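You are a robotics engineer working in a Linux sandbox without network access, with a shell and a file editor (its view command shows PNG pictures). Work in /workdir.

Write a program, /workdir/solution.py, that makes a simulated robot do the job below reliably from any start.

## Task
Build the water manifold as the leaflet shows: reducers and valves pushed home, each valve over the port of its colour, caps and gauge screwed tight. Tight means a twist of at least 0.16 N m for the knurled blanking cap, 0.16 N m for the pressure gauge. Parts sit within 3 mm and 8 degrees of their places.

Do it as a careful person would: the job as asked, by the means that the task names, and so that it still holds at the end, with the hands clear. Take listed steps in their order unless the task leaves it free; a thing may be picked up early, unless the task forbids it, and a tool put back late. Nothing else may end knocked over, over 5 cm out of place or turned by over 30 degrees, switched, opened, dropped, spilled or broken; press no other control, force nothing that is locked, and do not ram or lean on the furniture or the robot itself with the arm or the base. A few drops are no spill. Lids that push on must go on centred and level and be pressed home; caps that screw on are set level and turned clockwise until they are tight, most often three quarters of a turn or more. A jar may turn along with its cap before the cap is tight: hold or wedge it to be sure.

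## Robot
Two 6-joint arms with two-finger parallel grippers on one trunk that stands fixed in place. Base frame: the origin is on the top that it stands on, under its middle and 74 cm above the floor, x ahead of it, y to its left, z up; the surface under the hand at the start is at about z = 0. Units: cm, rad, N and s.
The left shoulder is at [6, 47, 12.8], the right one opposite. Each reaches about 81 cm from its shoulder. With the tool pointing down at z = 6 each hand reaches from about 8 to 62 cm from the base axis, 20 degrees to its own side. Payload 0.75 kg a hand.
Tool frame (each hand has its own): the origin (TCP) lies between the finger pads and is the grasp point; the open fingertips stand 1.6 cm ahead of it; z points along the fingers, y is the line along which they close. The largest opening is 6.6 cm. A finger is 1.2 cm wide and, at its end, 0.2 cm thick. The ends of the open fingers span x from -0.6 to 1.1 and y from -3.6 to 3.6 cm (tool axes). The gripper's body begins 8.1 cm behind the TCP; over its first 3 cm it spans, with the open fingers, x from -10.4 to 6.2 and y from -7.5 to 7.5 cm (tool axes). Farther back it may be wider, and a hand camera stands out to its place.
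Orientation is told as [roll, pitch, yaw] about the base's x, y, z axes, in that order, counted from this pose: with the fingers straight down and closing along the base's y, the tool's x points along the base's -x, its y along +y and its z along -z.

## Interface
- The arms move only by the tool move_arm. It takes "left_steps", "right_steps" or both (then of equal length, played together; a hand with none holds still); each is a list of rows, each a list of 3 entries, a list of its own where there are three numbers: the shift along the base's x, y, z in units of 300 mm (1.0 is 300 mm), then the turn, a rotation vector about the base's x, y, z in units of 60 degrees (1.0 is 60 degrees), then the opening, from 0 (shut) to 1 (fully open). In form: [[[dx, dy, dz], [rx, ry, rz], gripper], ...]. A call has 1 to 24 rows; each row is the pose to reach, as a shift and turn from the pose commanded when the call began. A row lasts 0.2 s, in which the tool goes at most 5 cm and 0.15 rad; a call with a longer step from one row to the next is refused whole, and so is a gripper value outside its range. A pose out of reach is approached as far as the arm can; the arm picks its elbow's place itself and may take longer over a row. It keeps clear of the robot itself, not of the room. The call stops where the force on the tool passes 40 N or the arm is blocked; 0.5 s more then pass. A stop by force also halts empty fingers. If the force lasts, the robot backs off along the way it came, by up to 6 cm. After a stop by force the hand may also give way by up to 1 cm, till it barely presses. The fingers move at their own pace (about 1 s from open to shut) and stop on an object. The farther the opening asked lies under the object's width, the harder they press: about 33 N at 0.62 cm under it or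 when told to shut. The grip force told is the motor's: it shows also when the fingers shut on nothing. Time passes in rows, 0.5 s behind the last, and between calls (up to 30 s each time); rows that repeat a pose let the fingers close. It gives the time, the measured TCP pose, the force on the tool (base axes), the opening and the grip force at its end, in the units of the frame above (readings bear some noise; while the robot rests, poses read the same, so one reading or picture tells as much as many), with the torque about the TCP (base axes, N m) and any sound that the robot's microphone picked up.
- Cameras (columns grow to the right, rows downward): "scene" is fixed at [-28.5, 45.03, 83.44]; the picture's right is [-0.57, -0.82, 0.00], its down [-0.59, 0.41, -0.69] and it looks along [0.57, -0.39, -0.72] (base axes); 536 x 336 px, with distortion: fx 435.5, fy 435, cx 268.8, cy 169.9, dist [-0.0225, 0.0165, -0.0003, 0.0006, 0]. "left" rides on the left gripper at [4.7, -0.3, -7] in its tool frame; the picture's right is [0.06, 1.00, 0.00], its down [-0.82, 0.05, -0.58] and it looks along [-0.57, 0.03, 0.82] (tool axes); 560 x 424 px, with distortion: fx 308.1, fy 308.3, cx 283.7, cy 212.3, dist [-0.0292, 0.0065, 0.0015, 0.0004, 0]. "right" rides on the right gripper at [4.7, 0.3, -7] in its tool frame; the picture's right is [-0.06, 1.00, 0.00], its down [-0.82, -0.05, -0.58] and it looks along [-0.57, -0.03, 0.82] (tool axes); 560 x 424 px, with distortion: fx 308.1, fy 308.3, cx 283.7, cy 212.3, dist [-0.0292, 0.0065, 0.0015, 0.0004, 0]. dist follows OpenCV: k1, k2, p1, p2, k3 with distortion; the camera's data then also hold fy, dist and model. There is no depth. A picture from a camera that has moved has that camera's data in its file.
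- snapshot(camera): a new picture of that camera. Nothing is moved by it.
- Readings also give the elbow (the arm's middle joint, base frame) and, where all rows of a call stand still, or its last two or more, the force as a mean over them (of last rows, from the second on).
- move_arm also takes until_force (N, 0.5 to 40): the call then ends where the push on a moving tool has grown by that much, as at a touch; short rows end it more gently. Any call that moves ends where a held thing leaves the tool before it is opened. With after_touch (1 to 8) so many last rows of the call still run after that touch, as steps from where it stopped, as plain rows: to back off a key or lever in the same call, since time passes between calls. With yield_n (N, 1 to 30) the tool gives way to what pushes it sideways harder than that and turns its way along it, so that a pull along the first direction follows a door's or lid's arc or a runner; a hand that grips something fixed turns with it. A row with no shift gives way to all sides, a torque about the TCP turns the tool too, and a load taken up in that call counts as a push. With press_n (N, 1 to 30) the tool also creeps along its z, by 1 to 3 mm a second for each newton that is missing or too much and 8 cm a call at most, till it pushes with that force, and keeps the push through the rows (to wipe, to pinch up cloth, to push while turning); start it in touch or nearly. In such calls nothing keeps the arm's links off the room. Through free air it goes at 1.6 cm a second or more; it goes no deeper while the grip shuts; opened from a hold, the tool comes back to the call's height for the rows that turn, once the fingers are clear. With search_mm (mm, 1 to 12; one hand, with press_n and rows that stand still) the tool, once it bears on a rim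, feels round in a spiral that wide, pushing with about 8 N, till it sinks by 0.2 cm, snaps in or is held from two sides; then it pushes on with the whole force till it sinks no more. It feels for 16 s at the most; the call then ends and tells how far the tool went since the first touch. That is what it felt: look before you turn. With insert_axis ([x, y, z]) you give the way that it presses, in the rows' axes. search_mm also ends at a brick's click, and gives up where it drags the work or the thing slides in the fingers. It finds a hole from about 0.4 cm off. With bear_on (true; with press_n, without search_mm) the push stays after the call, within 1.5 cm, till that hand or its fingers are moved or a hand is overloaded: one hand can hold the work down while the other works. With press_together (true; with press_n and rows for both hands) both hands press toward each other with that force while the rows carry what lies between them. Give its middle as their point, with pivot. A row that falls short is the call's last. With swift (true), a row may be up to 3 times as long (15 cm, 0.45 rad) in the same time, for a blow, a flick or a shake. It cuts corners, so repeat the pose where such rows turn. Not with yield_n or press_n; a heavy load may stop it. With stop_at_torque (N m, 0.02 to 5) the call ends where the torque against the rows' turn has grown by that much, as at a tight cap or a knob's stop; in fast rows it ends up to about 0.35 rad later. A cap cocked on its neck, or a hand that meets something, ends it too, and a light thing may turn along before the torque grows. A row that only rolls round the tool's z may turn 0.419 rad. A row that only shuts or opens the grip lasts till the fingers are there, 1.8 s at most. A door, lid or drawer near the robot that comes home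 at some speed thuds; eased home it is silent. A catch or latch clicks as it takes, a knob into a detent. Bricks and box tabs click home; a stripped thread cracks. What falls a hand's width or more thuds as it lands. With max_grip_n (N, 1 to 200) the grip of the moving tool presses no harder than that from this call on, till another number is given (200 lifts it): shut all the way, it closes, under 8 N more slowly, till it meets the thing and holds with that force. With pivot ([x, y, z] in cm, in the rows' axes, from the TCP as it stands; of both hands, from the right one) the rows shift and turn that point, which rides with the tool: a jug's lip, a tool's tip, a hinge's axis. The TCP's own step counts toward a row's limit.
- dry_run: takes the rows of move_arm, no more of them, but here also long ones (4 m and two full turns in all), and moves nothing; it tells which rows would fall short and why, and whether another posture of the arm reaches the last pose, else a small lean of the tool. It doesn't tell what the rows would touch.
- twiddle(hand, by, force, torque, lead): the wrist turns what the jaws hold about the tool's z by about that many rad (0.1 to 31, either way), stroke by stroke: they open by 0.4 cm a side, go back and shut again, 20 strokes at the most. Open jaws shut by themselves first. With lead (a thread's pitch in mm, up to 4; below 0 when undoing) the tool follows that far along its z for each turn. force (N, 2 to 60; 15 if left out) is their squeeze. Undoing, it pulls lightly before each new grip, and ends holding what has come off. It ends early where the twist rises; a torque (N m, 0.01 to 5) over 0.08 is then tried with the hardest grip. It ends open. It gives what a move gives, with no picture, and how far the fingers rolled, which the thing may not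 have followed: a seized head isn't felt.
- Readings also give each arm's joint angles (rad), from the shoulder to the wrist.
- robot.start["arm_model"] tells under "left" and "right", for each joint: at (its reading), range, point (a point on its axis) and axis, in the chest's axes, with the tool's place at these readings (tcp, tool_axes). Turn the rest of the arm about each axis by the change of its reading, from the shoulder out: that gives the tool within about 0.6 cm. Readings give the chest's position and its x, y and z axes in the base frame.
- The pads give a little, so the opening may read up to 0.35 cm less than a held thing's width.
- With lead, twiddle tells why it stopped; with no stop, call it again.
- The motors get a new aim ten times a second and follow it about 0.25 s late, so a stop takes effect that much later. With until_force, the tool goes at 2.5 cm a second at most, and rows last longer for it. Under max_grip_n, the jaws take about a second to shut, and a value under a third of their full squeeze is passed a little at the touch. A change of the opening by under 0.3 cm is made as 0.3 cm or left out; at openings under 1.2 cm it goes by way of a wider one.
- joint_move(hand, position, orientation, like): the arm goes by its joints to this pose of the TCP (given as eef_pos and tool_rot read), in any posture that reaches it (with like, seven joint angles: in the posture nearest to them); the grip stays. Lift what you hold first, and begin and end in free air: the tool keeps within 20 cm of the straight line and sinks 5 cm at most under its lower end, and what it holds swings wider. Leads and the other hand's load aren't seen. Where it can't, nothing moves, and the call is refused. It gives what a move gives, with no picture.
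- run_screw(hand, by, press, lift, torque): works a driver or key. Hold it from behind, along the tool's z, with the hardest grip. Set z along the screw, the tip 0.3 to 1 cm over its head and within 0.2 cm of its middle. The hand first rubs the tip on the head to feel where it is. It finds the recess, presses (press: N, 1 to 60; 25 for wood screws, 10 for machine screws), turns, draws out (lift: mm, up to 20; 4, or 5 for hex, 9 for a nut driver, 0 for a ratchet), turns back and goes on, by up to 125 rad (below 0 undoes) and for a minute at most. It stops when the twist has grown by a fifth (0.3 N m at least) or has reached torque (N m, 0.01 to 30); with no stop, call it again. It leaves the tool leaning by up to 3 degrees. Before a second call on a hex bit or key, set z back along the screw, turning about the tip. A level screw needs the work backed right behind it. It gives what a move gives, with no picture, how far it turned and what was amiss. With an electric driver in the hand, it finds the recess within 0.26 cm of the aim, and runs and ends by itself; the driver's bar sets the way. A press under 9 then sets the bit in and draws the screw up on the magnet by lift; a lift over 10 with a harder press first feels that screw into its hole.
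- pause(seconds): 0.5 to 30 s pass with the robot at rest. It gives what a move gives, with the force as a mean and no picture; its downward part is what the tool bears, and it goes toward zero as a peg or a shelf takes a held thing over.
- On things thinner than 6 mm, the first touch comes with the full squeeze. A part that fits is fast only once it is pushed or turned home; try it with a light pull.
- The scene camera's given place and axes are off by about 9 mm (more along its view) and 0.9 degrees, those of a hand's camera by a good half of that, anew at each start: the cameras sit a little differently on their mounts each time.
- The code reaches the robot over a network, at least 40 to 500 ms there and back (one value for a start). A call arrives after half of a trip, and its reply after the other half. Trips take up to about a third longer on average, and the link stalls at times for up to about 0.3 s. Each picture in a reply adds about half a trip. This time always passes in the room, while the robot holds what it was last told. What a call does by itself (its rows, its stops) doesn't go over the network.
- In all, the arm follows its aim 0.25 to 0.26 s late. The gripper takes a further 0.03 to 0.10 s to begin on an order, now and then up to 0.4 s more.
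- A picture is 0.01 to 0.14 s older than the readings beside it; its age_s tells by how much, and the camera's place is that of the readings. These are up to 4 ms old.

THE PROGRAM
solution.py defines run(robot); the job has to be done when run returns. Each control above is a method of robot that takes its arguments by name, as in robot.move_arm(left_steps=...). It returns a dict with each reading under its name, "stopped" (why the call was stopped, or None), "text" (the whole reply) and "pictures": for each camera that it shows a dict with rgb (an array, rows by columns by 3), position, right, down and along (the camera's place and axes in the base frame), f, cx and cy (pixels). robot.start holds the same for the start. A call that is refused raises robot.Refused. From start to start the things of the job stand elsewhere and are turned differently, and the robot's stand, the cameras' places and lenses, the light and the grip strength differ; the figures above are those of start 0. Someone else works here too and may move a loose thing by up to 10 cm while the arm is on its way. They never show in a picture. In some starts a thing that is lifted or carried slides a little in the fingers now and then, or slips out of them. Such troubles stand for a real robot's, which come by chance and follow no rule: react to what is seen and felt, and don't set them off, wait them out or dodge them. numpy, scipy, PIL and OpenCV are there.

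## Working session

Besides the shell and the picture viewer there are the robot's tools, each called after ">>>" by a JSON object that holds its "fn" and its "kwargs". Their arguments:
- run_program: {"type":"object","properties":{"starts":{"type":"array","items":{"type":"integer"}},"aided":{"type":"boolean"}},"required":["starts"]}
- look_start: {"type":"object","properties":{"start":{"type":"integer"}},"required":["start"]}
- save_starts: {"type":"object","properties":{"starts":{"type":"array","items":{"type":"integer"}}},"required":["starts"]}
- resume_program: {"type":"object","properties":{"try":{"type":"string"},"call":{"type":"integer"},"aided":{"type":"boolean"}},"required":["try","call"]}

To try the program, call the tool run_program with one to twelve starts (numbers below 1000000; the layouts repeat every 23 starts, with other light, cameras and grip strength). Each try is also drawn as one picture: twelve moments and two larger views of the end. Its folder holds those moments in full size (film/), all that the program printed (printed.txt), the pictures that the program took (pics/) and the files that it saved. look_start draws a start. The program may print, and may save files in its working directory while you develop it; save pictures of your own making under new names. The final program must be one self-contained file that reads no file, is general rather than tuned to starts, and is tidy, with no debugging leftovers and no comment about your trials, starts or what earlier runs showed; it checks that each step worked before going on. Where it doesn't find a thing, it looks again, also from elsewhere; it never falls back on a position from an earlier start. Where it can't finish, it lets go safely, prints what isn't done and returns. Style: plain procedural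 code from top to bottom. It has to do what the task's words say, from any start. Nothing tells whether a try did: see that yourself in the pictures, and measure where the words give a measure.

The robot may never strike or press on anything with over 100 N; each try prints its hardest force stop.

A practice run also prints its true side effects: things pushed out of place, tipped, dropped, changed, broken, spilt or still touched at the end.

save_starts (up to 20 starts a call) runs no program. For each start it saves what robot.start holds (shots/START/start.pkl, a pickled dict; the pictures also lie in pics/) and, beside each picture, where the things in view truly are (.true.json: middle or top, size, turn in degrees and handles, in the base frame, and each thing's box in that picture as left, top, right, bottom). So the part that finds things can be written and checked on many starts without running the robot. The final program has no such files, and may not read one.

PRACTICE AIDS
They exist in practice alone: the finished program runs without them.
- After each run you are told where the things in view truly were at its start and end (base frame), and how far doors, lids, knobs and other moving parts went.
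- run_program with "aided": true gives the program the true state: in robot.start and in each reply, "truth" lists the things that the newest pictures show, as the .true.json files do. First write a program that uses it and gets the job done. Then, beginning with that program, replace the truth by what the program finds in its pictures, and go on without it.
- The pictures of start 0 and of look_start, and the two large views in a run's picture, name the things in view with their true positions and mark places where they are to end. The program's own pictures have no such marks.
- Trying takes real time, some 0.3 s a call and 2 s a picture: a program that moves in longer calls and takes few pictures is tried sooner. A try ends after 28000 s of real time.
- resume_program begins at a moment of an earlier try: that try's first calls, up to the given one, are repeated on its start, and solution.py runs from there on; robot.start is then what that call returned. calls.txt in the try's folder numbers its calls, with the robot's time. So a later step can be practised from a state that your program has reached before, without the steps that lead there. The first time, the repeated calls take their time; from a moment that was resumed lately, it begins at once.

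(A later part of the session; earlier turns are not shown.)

```bash
cd /workdir; ls; ls src tmp runs; wc -l src/*.py; cat src/10_arm.py
```

```text
pics
runs
shots
solution.py
src
start0
tmp
runs:
002_start1
004_start0
005_start0
005_start23
006_start0
007_start0
008_start4
009_start4
010_start0
011_start0
012_start0
013_start0
014_start0
015_start0
016_start0
017_start0
018_start0
019_start0
020_start0
021_start0
022_start1
022_start11
022_start15
022_start16
022_start17
022_start18
022_start2
022_start21
022_start3
022_start5
022_start6
022_start8

src:
10_arm.py
20_camera.py
30_manifold.py
40_parts.py
50_find.py
60_clear.py
70_plan.py

tmp:
a.png
b.png
ba.py
ba2.py
ba3.py
c1.py
c10.py
c11.py
c12.py
c13.py
c14.py
c2.py
c3.py
c4.py
c5.py
c6.py
c7.py
c8.py
c9.py
cal.pkl
d.py
dev.py
flip.py
fr.py
fr2.py
fr3.py
g.py
ho.py
kin.py
lay.py
lay2.py
lib0.py
meas.py
meas2.py
o0.txt
o1.txt
off.py
plot.py
sheet.py
t.py
tab.py
v1.txt
v2.txt
views.py
worlds.pkl
  229 src/10_arm.py
  161 src/20_camera.py
  119 src/30_manifold.py
  116 src/40_parts.py
  157 src/50_find.py
   88 src/60_clear.py
  130 src/70_plan.py
 1000 total
import functools
import itertools

import cv2
import numpy as np
from scipy.optimize import least_squares
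from scipy.spatial.transform import Rotation

# ---------------------------------------------------------------- kinematics

SIDE = {"left": 1, "right": -1}
OTHER = {"left": "right", "right": "left"}
UP = np.array([0.0, 0.0, 1.0])
TOOL_DOWN = np.diag([-1.0, 1.0, -1.0])
FLANGE = np.array([[0.0, 0.0, 1.0], [0.0, 1.0, 0.0], [-1.0, 0.0, 0.0]])
UPPER_ARM, ELBOW_OFFSET, FOREARM, HAND = 30.0, 5.955, 30.0, 19.98
JOINT_LOW = np.array([-2.9, -1.6, 0.42, -2.0, 0.25, -2.95])
JOINT_HIGH = np.array([2.9, 1.15, 2.9, 2.0, 2.13, 2.95])
FULL_OPENING = 6.6
FRICTION = np.array([0.3, 2.2, 1.4, 0.11, 0.27, 0.04])  # N m a joint
IDLE_TORQUE = np.array([0.0, 0.6, 0.15, 0.0, 0.0, 0.0])
SOFTNESS = np.radians([0.3, 0.32, 0.27, 1.5, 0.5, 3.0])  # rad per N m
SAG = np.radians([0.0, 0.0, 0.0, 0.0, 1.2, 0.0])


def turn(vector):
    return cv2.Rodrigues(np.asarray(vector, float))[0]


def turn_x(angle):
    return turn([angle, 0, 0])


def turn_y(angle):
    return turn([0, angle, 0])


def turn_z(angle):
    return turn([0, 0, angle])


def turn_vector(rot):
    return cv2.Rodrigues(np.ascontiguousarray(rot))[0].ravel()


def unit(vector):
    vector = np.asarray(vector, float)
    return vector / (np.linalg.norm(vector, axis=-1, keepdims=True) + 1e-12)


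def frame(z, x):
    """Axes with this z, and with x as near to this x as can be."""
    z = unit(z)
    x = unit(x - z * np.dot(z, x))
    return np.c_[x, np.cross(z, x), z]


def chain(outer, inner):
    """The pose `inner`, which is told in the frame `outer`."""
    return outer[0] + outer[1] @ inner[0], outer[1] @ inner[1]


def reverse(pose):
    return -pose[1].T @ pose[0], pose[1].T


def backed(pose, distance):
    """A tool pose drawn back along its fingers."""
    return pose[0] - distance * pose[1][:, 2], pose[1]


def shoulder(hand):
    return np.array([6.0, 47.0 * SIDE[hand], 12.8])


def links(hand, q):
    """Elbow, wrist, TCP, tool axes and joint axes at the six joint angles."""
    sign = -SIDE[hand]
    upper = turn_z(sign * q[0]) @ turn_y(q[1])
    elbow = shoulder(hand) + upper @ [ELBOW_OFFSET, 0, UPPER_ARM]
    fore = upper @ turn_y(q[2] - np.pi / 2)
    wrist = elbow + FOREARM * fore[:, 0]
    bent = fore @ turn_x(sign * q[3]) @ turn_y(q[4])
    rot = bent @ turn_x(sign * q[5]) @ FLANGE
    axes = np.array([sign * UP, upper[:, 1], upper[:, 1], sign * fore[:, 0], bent[:, 1], sign * bent[:, 0]])
    return elbow, wrist, wrist + HAND * rot[:, 2], rot, axes


def forward(hand, q):
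    return links(hand, q)[2:4]


def inverse(hand, pos, rot):
    """Joint angles (elbow up, wrist bent down) for a pose; the arm stretches toward one that is too far."""
    sign = -SIDE[hand]
    wrist = pos - HAND * rot[:, 2] - shoulder(hand)
    upper, skew = np.hypot(ELBOW_OFFSET, UPPER_ARM), np.arctan2(ELBOW_OFFSET, UPPER_ARM)
    bend = np.arccos(np.clip((wrist @ wrist - upper**2 - FOREARM**2) / (2 * upper * FOREARM), -1, 1))
    waist = np.arctan2(wrist[1], wrist[0])
    lift = np.arctan2(np.hypot(wrist[0], wrist[1]), wrist[2]) - skew
    lift -= np.arctan2(FOREARM * np.sin(bend), upper + FOREARM * np.cos(bend))
    m = (turn_z(waist) @ turn_y(lift + bend + skew - np.pi / 2)).T @ rot @ FLANGE.T
    return np.array([sign * waist, lift, bend + skew, sign * np.arctan2(m[1, 0], -m[2, 0]),
                     np.arccos(np.clip(m[0, 0], -1, 1)), sign * np.arctan2(m[0, 1], m[0, 2])])


def read_pose(reply, hand):
    rot = Rotation.from_euler("xyz", reply[hand + "_tool_rot"]).as_matrix() @ TOOL_DOWN
    return np.array(reply[hand + "_eef_pos"], float), rot


def joints(job, hand):
    """True joint angles: the readings plus the calibrated offsets."""
    return np.delete(job["reply"][hand + "_joint angles"], 2) + job[hand]["offset"]


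def tool_pose(job, hand):
    return forward(hand, joints(job, hand))


def joints_for(hand, pos, rot):
    """Joint angles for a pose, or None where the arm can't take it with room to spare."""
    q = inverse(hand, np.asarray(pos, float), rot)
    return q if np.all(q > JOINT_LOW) and np.all(q < JOINT_HIGH) else None


def joint_lag(job, hand):
    """How far each joint stands off its motor's aim, reckoned from the force and torque readings."""
    elbow, wrist, _, _, axes = links(hand, joints(job, hand))
    force, moment = job["reply"][hand + "_contact_force"], job["reply"][hand + "_moment"]
    levers = (wrist - [shoulder(hand), shoulder(hand), elbow]) / 100
    return SOFTNESS * (np.r_[np.cross(axes[:3], levers) @ force, axes[3:] @ moment] - IDLE_TORQUE)


# ---------------------------------------------------------------- moving


def send(job, hand, rows, **options):
    job["reply"] = job["robot"].move_arm(**{hand + "_steps": rows}, **options)
    job["heard"] += str(job["reply"].get("heard") or "")
    return job["reply"]


def row(job, hand, shift=(0, 0, 0), spin=(0, 0, 0)):
    return [[float(v) / 30 for v in shift], [float(v) / (np.pi / 3) for v in spin], job[hand]["opening"] / FULL_OPENING]


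def motor_aim(job, hand):
    return joints(job, hand) - joint_lag(job, hand)


def rows_through(job, hand, aims):
    """Rows that take the motors' aim through these true joint angles."""
    offset = job[hand]["offset"] + SAG
    pos0, rot0 = forward(hand, motor_aim(job, hand) - offset)
    poses = [forward(hand, q - offset) for q in aims]
    return [row(job, hand, pos - pos0, turn_vector(rot @ rot0.T)) for pos, rot in poses]


def steps_between(hand, start, goal, stride=3.5):
    """Joint angles from start to goal, each a permitted row after the one before."""
    poses = [forward(hand, q) for q in np.linspace(start, goal, 9)]
    longest = max(max(np.linalg.norm(b[0] - a[0]) / stride, np.linalg.norm(turn_vector(b[1] @ a[1].T)) / 0.11)
                  for a, b in zip(poses, poses[1:]))
    return list(np.linspace(start, goal, int(8 * longest) + 2)[1:])


def follow(job, hand, waypoints, stride=3.5):
    """Take the motors' aim through joint-space waypoints."""
    aims, last = [], joints(job, hand)
    for q in waypoints:
        aims += steps_between(hand, last, q, stride)
        last = q
    aims.append(last)
    while aims:
        aims = steps_between(hand, motor_aim(job, hand), aims[0], 4.5) + aims[1:]
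        if send(job, hand, rows_through(job, hand, aims[:24]))["stopped"]:
            raise RuntimeError(f"the {hand} arm was stopped: {job['reply']['stopped']}")
        aims = aims[24:]


def nudge(job, hand, goal):
    """A short move in which each joint that has to turn is aimed past its friction."""
    band = FRICTION * SOFTNESS
    start, lag = joints(job, hand), np.clip(joint_lag(job, hand), -1.7 * band, 1.7 * band)
    way = np.sign(goal - start)
    slack = np.maximum(band + way * lag, 0) * np.clip(abs(goal - start) / np.radians(0.12), 0, 1)
    follow(job, hand, [q - lag + way * slack for q in steps_between(hand, start, goal, 1.0)], 4.5)


def settle(job, hand, pos, rot, tolerance=0.12, tries=6):
    """Bring the tool straight to a pose nearby, to within the tolerance (cm) if it can; tells how far off it is."""
    for left in range(tries, -1, -1):
        at, axes = tool_pose(job, hand)
        off = max(np.linalg.norm((at - pos) * [1, 1, 0.6]), 8 * np.linalg.norm(turn_vector(axes @ rot.T)))
        if off < tolerance or left == 0:
            return off
        nudge(job, hand, inverse(hand, pos, rot))


def slide(job, hand, shift, tolerance=1.0):
    pos, rot = tool_pose(job, hand)
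    return settle(job, hand, pos + shift, rot, tolerance, 3)


def relax(job, hand):
    """Stop pushing: aim the motors where the joints are."""
    follow(job, hand, [joints(job, hand)])


def set_opening(job, hand, opening):
    job[hand]["opening"] = float(np.clip(opening, 0, FULL_OPENING))
    return send(job, hand, [row(job, hand)])[hand + "_grip_width"]


def press(job, hand, force, rows, **options):
    return send(job, hand, [row(job, hand)] * rows, press_n=force, **options)


def roll(job, hand, angle, step, **options):
    """Turn the last joint alone, clockwise as seen from behind the tool where the angle is positive."""
    count = int(np.ceil(abs(angle) / step))
    axis = forward(hand, motor_aim(job, hand) - job[hand]["offset"] - SAG)[1][:, 2]
    return send(job, hand, [row(job, hand, spin=axis * angle * (k + 1) / count) for k in range(count)], **options)


def twist(job, hand):
    """The torque with which the work resists a clockwise roll."""
    return -float(np.dot(job["reply"][hand + "_moment"], tool_pose(job, hand)[1][:, 2]))
```

```bash
cd /workdir; cat src/20_camera.py src/30_manifold.py
```

```text
# ---------------------------------------------------------------- cameras

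WOOD = np.array([170.0, 134.0, 90.0])


def colour_masks(rgb):
    """Which pixels have which of the job's colours."""
    warm, rich = np.log(rgb[..., 0] / rgb[..., 1]), np.log(rgb[..., 1] / rgb[..., 2])
    lit = rgb.max(-1) > 45
    red = lit & (warm > 0.6) & (rich < 0.1 + 0.4 * warm)
    coppery = warm > np.maximum(0.3 + 0.27 * rich, 0.42)
    glint = (rgb[..., 1] > 190) & (rich > 0.25 + 1.3 * warm)
    copper = cv2.morphologyEx((lit & coppery & ~red & (rich > 0.35)).astype(np.uint8), cv2.MORPH_OPEN, np.ones((2, 2)))
    gleam = cv2.morphologyEx(copper, cv2.MORPH_CLOSE, cv2.getStructuringElement(cv2.MORPH_ELLIPSE, (21, 21))) > 0
    return dict(blue=lit & (warm < -0.08) & (rich < -0.2), green=lit & (warm < -0.25) & (rich > 0.2), red=red,
                copper=(copper > 0) | gleam & (rgb[..., 0] > 190) & ~red, gold=lit & ~coppery & (warm > -0.05) & ((rich > 0.6) | glint),
                white=(rgb[..., 2] > 85) & (abs(warm - 0.04) < 0.12) & (abs(rich - 0.08) < 0.15),
                wood=(rgb[..., 0] > 70) & ~coppery & (warm > 0.13) & (abs(rich - 0.42) < 0.16),
                dark=(rgb.max(-1) < 75) & (abs(warm - 0.08) < 0.25) & (rich < 0.45) | (rgb.max(-1) < 32))


def take_picture(job, hand):
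    """A picture from a hand's camera, colour-balanced on the bench's wood, with the camera's place as told."""
    picture = job["robot"].snapshot(camera=hand)["pictures"][hand]
    rgb = cv2.GaussianBlur(picture["rgb"].astype(np.float32), (0, 0), 0.6) + 1
    r, g, b = rgb[::4, ::4].reshape(-1, 3).T
    wood = (r > 1.1 * g) & (r < 1.5 * g) & (g > 1.25 * b) & (g < 1.75 * b) & (g > 60)
    if wood.sum() > 1500:
        job[hand]["gain"] = WOOD / np.median([r[wood], g[wood], b[wood]], axis=1)
    rgb *= job[hand]["gain"].astype(np.float32)
    u, _, v = np.linalg.svd(np.c_[picture["right"], picture["down"], picture["along"]])
    pos, rot = read_pose(job["reply"], hand)
    return dict(hand=hand, rgb=rgb, masks=colour_masks(rgb), told=(np.array(picture["position"]), u @ v),
                seat=np.r_[rot.T @ (picture["position"] - pos), turn_vector(rot.T @ u @ v)],
                width=job["reply"][hand + "_grip_width"], dist=np.array(picture["dist"], float),
                lens=np.array([[picture["f"], 0, picture["cx"]], [0, picture["fy"], picture["cy"]], [0, 0, 1]]))


def seat_camera(view, seat):
    """Reckon the joint readings from the camera's told place, which is finer than the encoders' steps."""
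    rot = view["told"][1] @ turn(seat[3:]).T
    view.update(seat=seat, seat_axes=turn(seat[3:]), reading=inverse(view["hand"], view["told"][0] - rot @ seat[:3], rot))


def place_camera(view, offset, mount):
    """Set the tool's and the camera's true places from the joint offsets and the error of the camera's mount."""
    pos, rot = view["tool"] = forward(view["hand"], view["reading"] + offset)
    view["eye"] = pos + rot @ (view["seat"][:3] + mount[:3])
    view["axes"] = rot @ turn(mount[3:]) @ view["seat_axes"]
    return view


def finger_edges(width, side, length):
    """In the tool's frame: the corners of a fingertip, and where its two long edges lie that far behind it."""
    y = width / 2 + 0.05
    return np.array([[-0.24 - 0.17 * length, y, 1.6 - length], [-0.24, y, 1.6], [0.78, y, 1.6], [0.78, y + 0.2, 1.6],
                     [0.78 + 0.18 * length, y + 0.2 + 0.5 * length, 1.6 - length]]) * [1, side, 1]


def mask_fingers(view, grow=9):
    pos, rot = view["tool"]
    mask = np.zeros(view["rgb"].shape[:2], np.uint8)
    for side in (1, -1):
        corners = np.r_[finger_edges(view["width"], side, 4.5), finger_edges(view["width"], side, 7.0)[:1]]
        pixels = project(view, corners @ rot.T + pos)
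        outer = pixels[4] + 3 * (pixels[4] - pixels[3])
        cv2.fillConvexPoly(mask, cv2.convexHull(np.r_[pixels, [outer, outer + [0, 900]]].astype(np.int32)), 1)
    view["fingers"] = cv2.dilate(mask, np.ones((grow, grow)))


def look(job, hand):
    view = take_picture(job, hand)
    seat_camera(view, job[hand]["seat"])
    mask_fingers(place_camera(view, job[hand]["offset"], job[hand]["mount"]))
    return view


def project(view, points):
    """Pixels of points in the base frame; those behind the camera land far outside the picture."""
    local = (points - view["eye"]) @ view["axes"]
    a, b = (np.clip(local[..., k] / np.maximum(local[..., 2], 1e-3), -3, 3) for k in (0, 1))
    k1, k2, p1, p2 = view["dist"][:4]
    r = a * a + b * b
    gain = 1 + k1 * r + k2 * r * r
    bent = np.stack([a * gain + 2 * p1 * a * b + p2 * (r + 2 * a * a),
                     b * gain + 2 * p2 * a * b + p1 * (r + 2 * b * b)], -1)
    return bent * np.diag(view["lens"])[:2] + view["lens"][:2, 2]


def on_level(view, pixels, height):
    """Where the rays through these pixels meet a level plane."""
    flat = cv2.undistortPoints(np.asarray(pixels, float).reshape(-1, 1, 2), view["lens"], view["dist"])[:, 0]
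    rays = np.c_[flat, np.ones(len(flat))] @ view["axes"].T
    return view["eye"] + rays * ((height - view["eye"][2]) / np.minimum(rays[:, 2], -0.05))[:, None]


def in_picture(view, pixels, margin=3):
    return np.all((pixels > margin) & (pixels < np.array(view["rgb"].shape[1::-1]) - 1 - margin), axis=-1)


def sample(image, pixels):
    grid = np.asarray(pixels, np.float32).reshape(len(pixels), -1, 2)
    values = cv2.remap(image, grid[..., 0], grid[..., 1], cv2.INTER_LINEAR)
    return values.reshape(pixels.shape[:-1] + image.shape[2:])


def blobs(mask, least=12):
    """The pixels (column, row) of each connected patch of a mask."""
    count, labels, stats, _ = cv2.connectedComponentsWithStats(mask.astype(np.uint8))
    found = []
    for k in np.flatnonzero(stats[1:, 4] >= least) + 1:
        left, top, width, height = stats[k, :4]
        found.append(np.argwhere(labels[top:top + height, left:left + width] == k)[:, ::-1] + [left, top])
    return found


def find_edges(view, pixels, inward, reach):
    """The strongest colour step near each pixel along its normal: how far off it lies, and how strong it is."""
    along = np.arange(-reach - 1, reach + 1.01, 0.5)
    profile = sample(view["rgb"], pixels[:, None] + along[:, None] * inward[:, None])
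    step = np.linalg.norm(np.sqrt(profile[:, 2:]) - np.sqrt(profile[:, :-2]), axis=2)
    best = np.clip((step * np.exp(-0.5 * (along[1:-1] / reach) ** 2)).argmax(1), 1, len(along) - 4)
    before, peak, after = (step[np.arange(len(best)), best + k] for k in (-1, 0, 1))
    fine = np.clip(0.5 * (before - after) / np.minimum(before - 2 * peak + after, -1e-6), -1, 1)
    return along[best + 1] + 0.5 * fine, peak


def fit_outline(views, outline, start, spread, reaches=(6, 4, 3, 2, 2), guess=None):
    """Fit a model's parameters to the edges in the views.

    outline(values, view) gives points on the model's outline, their tangents, and which of them the view can see.
    Returns the values, the share of the outline that met an edge, and how many points did.
    """
    start = np.array(start, float)
    values = start if guess is None else guess
    for reach in reaches:
        seen, expected = [], 0
        for view in views:
            points, tangents, visible = outline(values, view)
            pixels = project(view, points)
            normals = unit((project(view, points + 0.01 * tangents) - pixels)[:, ::-1] * [1, -1])
            visible = visible & in_picture(view, pixels) & (sample(view["fingers"], pixels) == 0)
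            off, strength = find_edges(view, pixels, normals, reach)
            use = visible & (strength > 0.25)
            expected += visible.sum()
            if use.any():
                seen.append((view, use, (pixels + off[:, None] * normals)[use], normals[use]))

        def misses(x):
            return np.concatenate([np.sum((project(view, outline(x, view)[0][use]) - edge) * normals, 1)
                                   for view, use, edge, normals in seen] + [np.zeros(0)])

        def cost(x):
            miss = misses(x) / (reach / 4)
            return np.r_[np.sign(miss) * np.sqrt(np.log1p(miss**2)), (x - start) / spread]

        values = least_squares(cost, values, x_scale=np.broadcast_to(spread, start.shape), max_nfev=8).x
    met = int(np.sum(abs(misses(values)) < 1.0))
    return values, met / max(expected, 1), met


# ---------------------------------------------------------------- the manifold

STATIONS = dict(blue=14.0, green=7.0, yellow=0.0, red=-7.0, stud=-14.0)
COLOURS = ("blue", "green", "yellow", "red")
RING_TOP, STUD_TOP, BOARD_TOP = 7.32, 6.2, 1.2


def circle(centre, radius, count):
    """Points and tangents of a level circle."""
    angles = np.linspace(0, 2 * np.pi, count, endpoint=False)
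    out = np.c_[np.cos(angles), np.sin(angles), np.zeros(count)]
    return centre + radius * out, np.cross(UP, out)


def segment(start, end, count):
    """Points and tangents along a straight edge, short of its corners."""
    start, end = np.array(start, float), np.array(end, float)
    return start + np.outer((np.arange(count) + 1) / (count + 1), end - start), np.tile(unit(end - start), (count, 1))


def joined(pieces):
    return [np.concatenate(column) for column in zip(*pieces)]


def manifold_marks():
    """The sharp edges of the manifold in its own frame: port rings, labels and screw heads."""
    pieces = [circle([x, y, 1.24], 0.37, 8) for x in (-3.8, 3.8) for y in (-18.8, 18.8)]
    for name, y in STATIONS.items():
        corners = np.array([[-1, -1, 0], [1, -1, 0], [1, 1, 0], [-1, 1, 0]]) * [0.72, 2.52, 0] + [-3.8, y, 1.22]
        pieces += [segment(corners[k - 1], corners[k], count) for k, count in enumerate((7, 3, 7, 3))]
        if name in COLOURS:
            rim, bore = circle([0, y, RING_TOP], 1.56, 24), circle([0, y, RING_TOP], 1.125, 24)
            pieces += [rim, (bore[0], -bore[1])]
    return joined(pieces)


MARKS = manifold_marks()


def on_manifold(manifold, points):
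    """Base-frame places of points in the frame of the manifold, which stands at (x, y, yaw)."""
    return np.asarray(points, float) @ turn_z(manifold[2]).T + [manifold[0], manifold[1], 0]


def manifold_outline(manifold, view):
    points, tangents = MARKS
    eye = (view["eye"] - [manifold[0], manifold[1], 0]) @ turn_z(manifold[2])
    at_bar = points + (eye - points) * ((RING_TOP - points[:, 2]) / (eye[2] - points[:, 2]))[:, None]
    wall_hidden = np.sum(np.cross(tangents, UP) * unit(eye - points), 1) < 0.08
    visible = np.where(points[:, 2] > 5, wall_hidden, np.sign(points[:, 0]) * at_bar[:, 0] > 1.5)
    return on_manifold(manifold, points), tangents @ turn_z(manifold[2]).T, visible


def finger_outline(view):
    edges = [finger_edges(view["width"], side, 3.0) for side in (1, -1)]
    points, tangents = joined([segment(edge[k], edge[k + 1], 10) for edge in edges for k in (0, 1, 3)])
    return points @ view["tool"][1].T + view["tool"][0], tangents @ view["tool"][1].T, np.ones(len(points), bool)


def port_rings(view):
    """The blue, green and red port rings in a view, as (colour, pixel of the middle)."""
    rings = []
    for colour in ("blue", "green", "red"):
        for pixels in blobs(view["masks"][colour], 40):
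            flat = on_level(view, pixels, RING_TOP - 0.1)[:, :2]
            middle = np.linalg.lstsq(np.c_[2 * flat, np.ones(len(flat))], np.sum(flat**2, 1), rcond=None)[0][:2]
            radii = np.linalg.norm(flat - middle, axis=1)
            sectors = np.unique(np.floor(np.arctan2(*(flat - middle).T) / np.pi * 6))
            if 1.1 < radii.mean() < 1.65 and radii.std() < 0.23 and len(sectors) >= 10:
                rings.append((colour, project(view, np.r_[middle, RING_TOP - 0.1])))
    return rings


def calibrate(job, views):
    """Find the manifold and, with it, each arm's joint offsets and camera mount. False if it isn't seen enough."""
    for hand in SIDE:
        job[hand]["seat"] = np.mean([view["seat"] for view in views if view["hand"] == hand], 0)
    for view in views:
        seat_camera(view, job[view["hand"]]["seat"])
        place_camera(view, np.zeros(6), np.zeros(6))
    sights = [(view, colour, pixel) for view in views for colour, pixel in port_rings(view)]
    guesses = np.array([on_level(view, pixel, RING_TOP)[0, :2] - [0, STATIONS[colour]]
                        for view, colour, pixel in sights]).reshape(-1, 2)
    if any(sum(view["hand"] == hand for view, _, _ in sights) < 4 for hand in SIDE):
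        return False
    start = np.r_[np.median(guesses, 0), np.zeros(25)]
    spread = np.r_[5, 5, 0.2, np.tile(np.r_[np.radians([2.5] * 6), [0.5] * 3, np.radians([0.5] * 3)], 2)]

    def placed(values, view):
        own = values[3:15] if view["hand"] == "left" else values[15:]
        return place_camera(view, own[:6], own[6:])

    def ring_cost(values):
        miss = np.concatenate([project(placed(values, view), on_manifold(values, [0, STATIONS[colour], RING_TOP - 0.1]))
                               - pixel for view, colour, pixel in sights]) / 2
        return np.r_[np.sign(miss) * np.sqrt(2 * np.hypot(1, miss) - 2), (values - start) / spread]

    def outline(values, view):
        placed(values, view)
        return finger_outline(view) if "only_fingers" in view else manifold_outline(values, view)

    rough = least_squares(ring_cost, start, x_scale=spread, max_nfev=60).x
    near = [view for view in views if in_picture(view, project(view, outline(rough, view)[0])).sum() > 30]
    for view in views:
        mask_fingers(placed(rough, view), 25)
    values = fit_outline(near, outline, start, spread, (6, 4, 3), rough)[0]
    for hand in SIDE:
        own = [view for view in views if view["hand"] == hand]
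        fingers = np.median([view["rgb"] for view in own], 0)
        near += [dict(own[0], rgb=fingers, fingers=0 * own[0]["fingers"], only_fingers=True)] * 2
    values, share, _ = fit_outline(near, outline, start, spread, (10, 5, 3, 2, 2), values)
    job["manifold"] = values[:3]
    for hand, own in (("left", values[3:15]), ("right", values[15:])):
        job[hand].update(offset=own[:6], mount=own[6:])
    for view in views:
        mask_fingers(placed(values, view))
    return share
```

```bash
cd /workdir; cat src/40_parts.py src/50_find.py
```

```text
# ---------------------------------------------------------------- the parts

# Each part's frame has its origin in the middle and z toward its upper end; a valve's lever is on its +x side.
# A shape is a list of cylinders on that axis: (from z, to z, radius).
SHAPES = dict(reducer=[(-3.7, 0.1, 1.075), (0.42, 3.68, 0.73)], valve=[(-2.78, 1.62, 1.345), (1.62, 2.82, 1.275)],
              cap=[(-0.8, 0.8, 1.56)], gauge=[(-0.4, 1.6, 2.5)], capped=[(-2.78, 1.62, 1.345), (1.62, 3.2, 1.56)])
TOP_MARK = dict(reducer=0.62, valve=0.9, gauge=2.22)  # radius of the bore or dial in the upper face
LEVER = np.array([[2.15, -0.7, -1.3], [2.65, 0.7, 1.2]])
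WITH_LEVER, LYING = ("valve", "capped"), ("reducer", "valve")
LEVER_DROOP = np.radians(13)
REST_HEIGHT = dict(reducer=1.1, valve=1.35, cap=0.8, gauge=1.6)
PAINT = dict(blue="blue", green="green", red="red", yellow="gold", reducer="copper", cap="gold", gauge="white")


def kind_of(name):
    return "valve" if name in COLOURS else name


def inside_part(kind, points, shrink=0.05):
    radius, z = np.hypot(points[..., 0], points[..., 1]), points[..., 2]
    inside = np.any([(radius < r - shrink) & (z > low + shrink) & (z < high - shrink)
                     for low, high, r in SHAPES[kind]], 0)
    if kind in WITH_LEVER:
        inside |= np.all((points > LEVER[0] + shrink) & (points < LEVER[1] - shrink), -1)
    return inside


def part_outline(kind, pos, rot, view):
    """The rims, flanks and lever edges of a part at a pose, and which of them the part itself doesn't hide."""
    eye = (view["eye"] - pos) @ rot
    far = np.hypot(eye[0], eye[1])
    pieces = [circle([0, 0, SHAPES[kind][-1][1]], TOP_MARK[kind], 32)] if kind in TOP_MARK else []
    for low, high, radius in SHAPES[kind]:
        pieces += [circle([0, 0, z], radius - 0.03, 28) for z in (low, high)]
        for side in (1, -1):
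            angle = np.arctan2(eye[1], eye[0]) + side * np.arccos(min(radius / far, 1))
            x, y = radius * np.cos(angle), radius * np.sin(angle)
            pieces.append(segment([x, y, low], [x, y, high], int(5 * (high - low))))
    if kind in WITH_LEVER:
        for x in LEVER[:, 0]:
            corners = [[x, LEVER[j, 1], LEVER[k, 2]] for j, k in ((0, 0), (1, 0), (1, 1), (0, 1))]
            pieces += [segment(corners[k - 1], corners[k], count) for k, count in enumerate((10, 4, 10, 4))]
    points, tangents = joined(pieces)
    sight = unit(eye - points)
    rays = points[:, None] + np.array([0.15, 0.3, 0.6, 1.0, 1.5, 2.2, 3.0, 4.0])[:, None] * sight[:, None]
    visible = ~inside_part(kind, rays).any(1) & (abs(np.sum(tangents * sight, 1)) < 0.96)
    return points @ rot.T + pos, tangents @ rot.T, visible


def colour_scorer(view, name, kind):
    """A function that tells, for a pose, how well the picture's colours fill the part's silhouette (1 at best)."""
    masks, top_paint = view["masks"], "gold" if kind == "capped" else "white"
    free = (view["fingers"] == 0) & ~masks["dark"]
    worth = {paint: (free * (2.0 * masks[paint] - 1)).astype(np.float32) for paint in (PAINT[name], top_paint)}
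    shape = [(1.6, 1.6, 2.22)] if kind == "gauge" else SHAPES[kind]
    solids = [np.r_[circle([0, 0, low], r, 14)[0], circle([0, 0, high], r, 14)[0]] for low, high, r in shape]
    if kind in WITH_LEVER:
        solids.append(np.array([[x, y, z] for x in LEVER[:, 0] for y in LEVER[:, 1] for z in LEVER[:, 2]]))

    def score(pos, rot):
        labels = np.zeros(free.shape, np.uint8)
        for k in np.argsort([-np.linalg.norm(pos + rot @ solid.mean(0) - view["eye"]) for solid in solids]):
            hull = cv2.convexHull(np.rint(4 * project(view, solids[k] @ rot.T + pos)).astype(np.int32))
            cv2.fillConvexPoly(labels, hull, 2 if kind in WITH_LEVER and k == 1 else 1, shift=2)
        left, top, width, height = cv2.boundingRect(labels)
        window = np.s_[top:top + height, left:left + width]
        total = worth[PAINT[name]][window][labels[window] == 1].sum() + worth[top_paint][window][labels[window] == 2].sum()
        return total, np.count_nonzero(labels[window][free[window]]) + 1

    return score


def locate(view, name, pose, axes, shift, tilt, kind=None, floor=-9.0):
    """A part's pose in a view, from a guess that is off by about so many cm and degrees on the given axes.

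    Also returns how sure it is, from 0 to 1: the share of the outline that meets an edge, if the colours agree.
    """
    def moved(values):
        return pose[0] + axes @ values[:3], turn(axes @ values[3:]) @ pose[1]

    def outline(values, view):
        points, tangents, visible = part_outline(kind, *moved(values), view)
        return points, tangents, visible & (points[:, 2] > floor)

    kind = kind or kind_of(name)
    score, spread = colour_scorer(view, name, kind), np.r_[shift, np.radians(tilt)]
    area, rough, scatter = score(*pose)[1], np.zeros(6), spread
    draws = np.random.default_rng(0)
    for _ in range(6):
        tries = np.r_[[rough], rough + scatter * draws.standard_normal((70, 6))]
        merits = [score(*moved(values))[0] / area - 0.004 * np.sum((values / spread) ** 2) for values in tries]
        best = tries[np.argsort(merits)[-8:]]
        rough, scatter = best[-3:].mean(0), 0.6 * best.std(0) + 0.3 * scatter
    fits = [fit_outline([view], outline, np.zeros(6), spread, (5, 3, 2, 2), guess) for guess in (rough, np.zeros(6))]
    values, share, met = max(fits, key=lambda fit: fit[2])
    total, area = score(*moved(values))
    return moved(values), share if met > 15 and total > 0.3 * area else 0.0


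def resting_pose(kind, place, heading, side=1):
    """A part on the bench: caps and the gauge stand, the others lie with their upper end along the heading."""
    pos = np.r_[place[:2], REST_HEIGHT[kind]]
    if kind in ("cap", "gauge"):
        return pos, np.eye(3)
    droop = LEVER_DROOP if kind == "valve" else 0.0
    lever = np.array([0, side * np.cos(droop), -np.sin(droop)])
    return pos, turn_z(heading) @ np.c_[lever, np.cross([1, 0, 0], lever), [1, 0, 0]]


def locate_resting(view, part):
    kind = kind_of(part["name"])
    along = unit(part["pose"][1][:, 2 if kind in LYING else 0] * [1, 1, 0])
    tilt = dict(reducer=[0.01, 0.1, 5], valve=[1, 0.1, 5]).get(kind, [0.01] * 3)
    return locate(view, part["name"], part["pose"], np.c_[along, np.cross(UP, along), UP], [0.3, 0.3, 0.03], tilt)


# ---------------------------------------------------------------- finding things

BENCH = (-8.0, 68.0, -60.0, 60.0)


def level_grid(area, cell, height):
    xs, ys = np.arange(area[0], area[1], cell), np.arange(area[2], area[3], cell)
    return np.stack(np.broadcast_arrays(xs[:, None], ys[None], float(height)), -1)


def crosses_box(points, eye, low, high):
    """Whether the line from each point to the eye passes through a box."""
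    step = eye - points + 1e-9
    near, far = (low - points) / step, (high - points) / step
    return np.maximum(np.minimum(near, far).max(-1), 0) < np.minimum(np.maximum(near, far).min(-1), 1)


def top_view(job, views, grid):
    """For each colour, the share of the views that show it at each point of a level grid; NaN where none sees it."""
    names = ("blue", "green", "red", "copper", "gold", "white", "wood")
    total, weight = np.zeros(grid.shape[:2] + (len(names),), np.float32), np.zeros(grid.shape[:2], np.float32)
    centre, axes = np.r_[job["manifold"][:2], 0], turn_z(job["manifold"][2])
    bulk = np.array([2.9, 19, 16.8] if job["mounted"] else [2.2, 19, 7.6])
    for view in views:
        pixels = project(view, grid)
        cells = in_picture(view, pixels)
        points, (columns, rows) = grid[cells], np.rint(pixels[cells]).astype(int).T
        hidden = crosses_box((points - centre) @ axes, (view["eye"] - centre) @ axes, -bulk * [1, 1, 0], bulk)
        sight = view["eye"] - points
        worth = (~hidden & (view["fingers"][rows, columns] == 0)) * sight[:, 2] ** 3 / np.sum(sight**2, 1) ** 2.5
        total[cells] += worth[:, None] * np.stack([view["masks"][name][rows, columns] for name in names], 1)
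        weight[cells] += worth * np.where(view["masks"]["dark"][rows, columns], 0.3, 1)
    return {name: total[..., k] / np.where(weight > 0, weight, np.nan) for k, name in enumerate(names)}


def stencils(kind, heading, cell):
    """A resting part seen from above: the cells of its colour, of its white neck, and around it."""
    reach = int(5.0 / cell)
    x, y = np.mgrid[-reach:reach + 1, -reach:reach + 1] * cell
    along, across = x * np.cos(heading) + y * np.sin(heading), abs(y * np.cos(heading) - x * np.sin(heading))
    if kind in ("cap", "gauge"):
        out = np.hypot(x, y) - (1.6 if kind == "cap" else 2.2)
    else:
        out = np.min([np.maximum(abs(along - (low + high) / 2) - (high - low) / 2, across - radius)
                      for low, high, radius in SHAPES[kind]], 0)
    neck = (kind == "valve") & (along > 1.6)
    return [(mask / max(mask.sum(), 1)).astype(np.float32)
            for mask in ((out < 0) & ~neck, (out < 0) & neck, (out > 0) & (out < 0.7))]


def best_matches(maps, name, cell, count):
    """The places and headings where a part's stencil fits the top view best, as (score, row, column, heading)."""
    kind = kind_of(name)
    own, white = np.nan_to_num(maps[PAINT[name]], nan=0.3), np.nan_to_num(maps["white"], nan=0.3)
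    headings = np.radians(np.arange(0, 360, 7.5)) if kind in ("reducer", "valve") else [0.0]
    shapes = [stencils(kind, heading, cell) for heading in headings]
    found, reach = [], len(shapes[0][0]) // 2
    for pixels in blobs(np.nan_to_num(maps[PAINT[name]]) > 0.5, int(1.5 / cell**2)):
        (left, top), (right, bottom) = np.maximum(pixels.min(0) - reach, 0), pixels.max(0) + reach + 1
        window = np.s_[top:bottom, left:right]
        scores = np.array([cv2.filter2D(own[window], -1, body - neck - around) if kind != "valve" else
                           cv2.filter2D(own[window], -1, 0.8 * body - 0.2 * neck - 0.6 * around)
                           + cv2.filter2D(white[window], -1, 0.45 * neck - 0.4 * around) - 0.2
                           for body, neck, around in shapes])
        for _ in range(count):
            k, i, j = np.unravel_index(scores.argmax(), scores.shape)
            found.append((scores[k, i, j], top + i, left + j, headings[k]))
            scores[:, max(i - reach // 3, 0):i + reach // 3 + 1, max(j - reach // 3, 0):j + reach // 3 + 1] = -1
    return sorted(found, reverse=True)


def spine(part, step=0.5):
    """Balls (x, y, z, radius) that together fill out a part."""
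    pos, rot = part["pose"]
    kind = kind_of(part["name"])
    if kind in ("cap", "gauge"):
        low, high, radius = SHAPES[kind][0]
        half = (high - low) / 2
        balls = [[*point, 1.15 * half] for point in circle([0, 0, low + half], radius - half, 12)[0]]
    else:
        balls = [[0, 0, z, radius + 0.05] for low, high, radius in SHAPES[kind]
                 for z in np.arange(low + 0.5 * radius, high - 0.5 * radius + step / 2, step)]
    if kind == "valve":
        balls += [[2.3, y, z, 0.45] for y in (-0.35, 0.35) for z in (-1, -0.35, 0.35, 1)]
    balls = np.array(balls)
    return np.c_[balls[:, :3] @ rot.T + pos, balls[:, 3]]


def gap_between(balls, others):
    return np.min(np.linalg.norm(balls[:, None, :3] - others[:, :3], axis=2) - balls[:, 3:] - others[:, 3])


def find_parts(job, views, area=BENCH, cell=0.2):
    """The loose parts that the views show in an area of the bench, the best matches first."""
    grid = level_grid(area, cell, 1.25)
    low, high = top_view(job, views, grid), top_view(job, views, grid + 1.95 * UP)
    matches = [(score + 0.15 * (name in COLOURS), name, grid[i, j], heading) for name in PAINT
               for score, i, j, heading in best_matches(high if name == "gauge" else low, name, cell,
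                                                        2 if name in ("reducer", "cap") else 1) if score > 0.45]

    def share(colour, points):
        values = sample(low[colour], (points[:, 1::-1] - grid[0, 0, 1::-1]) / cell)
        return np.mean(values[np.isfinite(values)]) if np.isfinite(values).any() else 0.0

    parts = []
    for score, name, place, heading in sorted(matches, key=lambda match: -match[0]):
        part = max((dict(name=name, score=score, pose=resting_pose(kind_of(name), place, heading, side))
                    for side in (1, -1)), key=lambda option: share(PAINT[name], spine(option)[-8:]))
        on_bench = share("wood", circle(place, 4.2, 36)[0]) > 0.4 and box_gap(job["scenery"], np.r_[place, 0][None]) > 0
        if on_bench and all(gap_between(spine(part), spine(other)) > -0.7 for other in parts):
            parts.append(part)
    return parts


def box(centre, half, axes=np.eye(3), rounding=0.0):
    return np.array(centre, float), np.array(half, float), axes, rounding


def box_gap(boxes, balls):
    """The least distance from any of the balls to any of the boxes."""
    centres, halves, axes, roundings = (np.array(column) for column in zip(*boxes))
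    out = abs((balls[None, :, :3] - centres[:, None]) @ axes) - halves[:, None]
    distance = np.linalg.norm(np.maximum(out, 0), axis=2) + np.minimum(out.max(2), 0)
    return np.min(distance - roundings[:, None] - balls[:, 3])


STAND = [box([0, 0, -10], [200, 200, 10.1]), box([0, 0, 0], [0, 0, 90], rounding=2.6), box([0, 0, 2], [0, 0, 3], rounding=4.6),
         *(box(shoulder(hand) * [1, 1, 0], [7, 7, 0], rounding=3.0) for hand in SIDE),
         *(box(shoulder(hand) * [1, 1, 0], [0, 0, 13], rounding=6.5) for hand in SIDE)]
UNSEEN_LEAFLET = box([60.2, 0, 9.6], [10, 36, 15], turn_y(np.radians(24)))


def find_scenery(job, views, cell=0.4):
    """Boxes round the bench, the robot's stand, the leaflet and the carton."""
    boxes = list(STAND)
    grid = level_grid((36, 72, -58, 58), cell, 0)
    maps = [top_view(job, [view], grid) for view in views]
    covered = ~np.any([m["wood"] > 0.5 for m in maps], 0) & np.any([np.isfinite(m["wood"]) for m in maps], 0)
    white, green = (np.any([m[colour] > 0.5 for m in maps], 0) & covered for colour in ("white", "green"))
    offsets = level_grid((-10, 10.1, -24, 24.1), cell, 0)
    fronts = []
    for yaw in np.radians(np.arange(-24, 25, 2)):
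        depth, across, _ = np.moveaxis(offsets @ turn_z(yaw), -1, 0)
        strip = np.sign(depth) * (abs(depth) < 2.5) * (abs(across) < 21)
        scores = cv2.filter2D(white.astype(np.float32), -1, strip / np.sum(strip > 0), borderType=cv2.BORDER_CONSTANT)
        fronts.append((scores.max(), yaw, scores.argmax()))
    score, yaw, index = max(fronts)
    face = turn_z(yaw) @ turn_y(np.radians(24))
    boxes.append(box(grid.reshape(-1, 3)[index] + face @ [10, 0, 15], [10.4, 21.7, 15], face) if score > 0.3 else UNSEEN_LEAFLET)
    for pixels in blobs(cv2.dilate(green.astype(np.uint8), np.ones((3, 3))), 60):
        points = grid[pixels[:, 1], pixels[:, 0]]
        low, high = points.min(0), points.max(0) + [5, 0, 11]
        if np.ptp(points, axis=0).max() > 9:
            boxes.append(box((low + high) / 2, (high - low) / 2))
    return boxes
```

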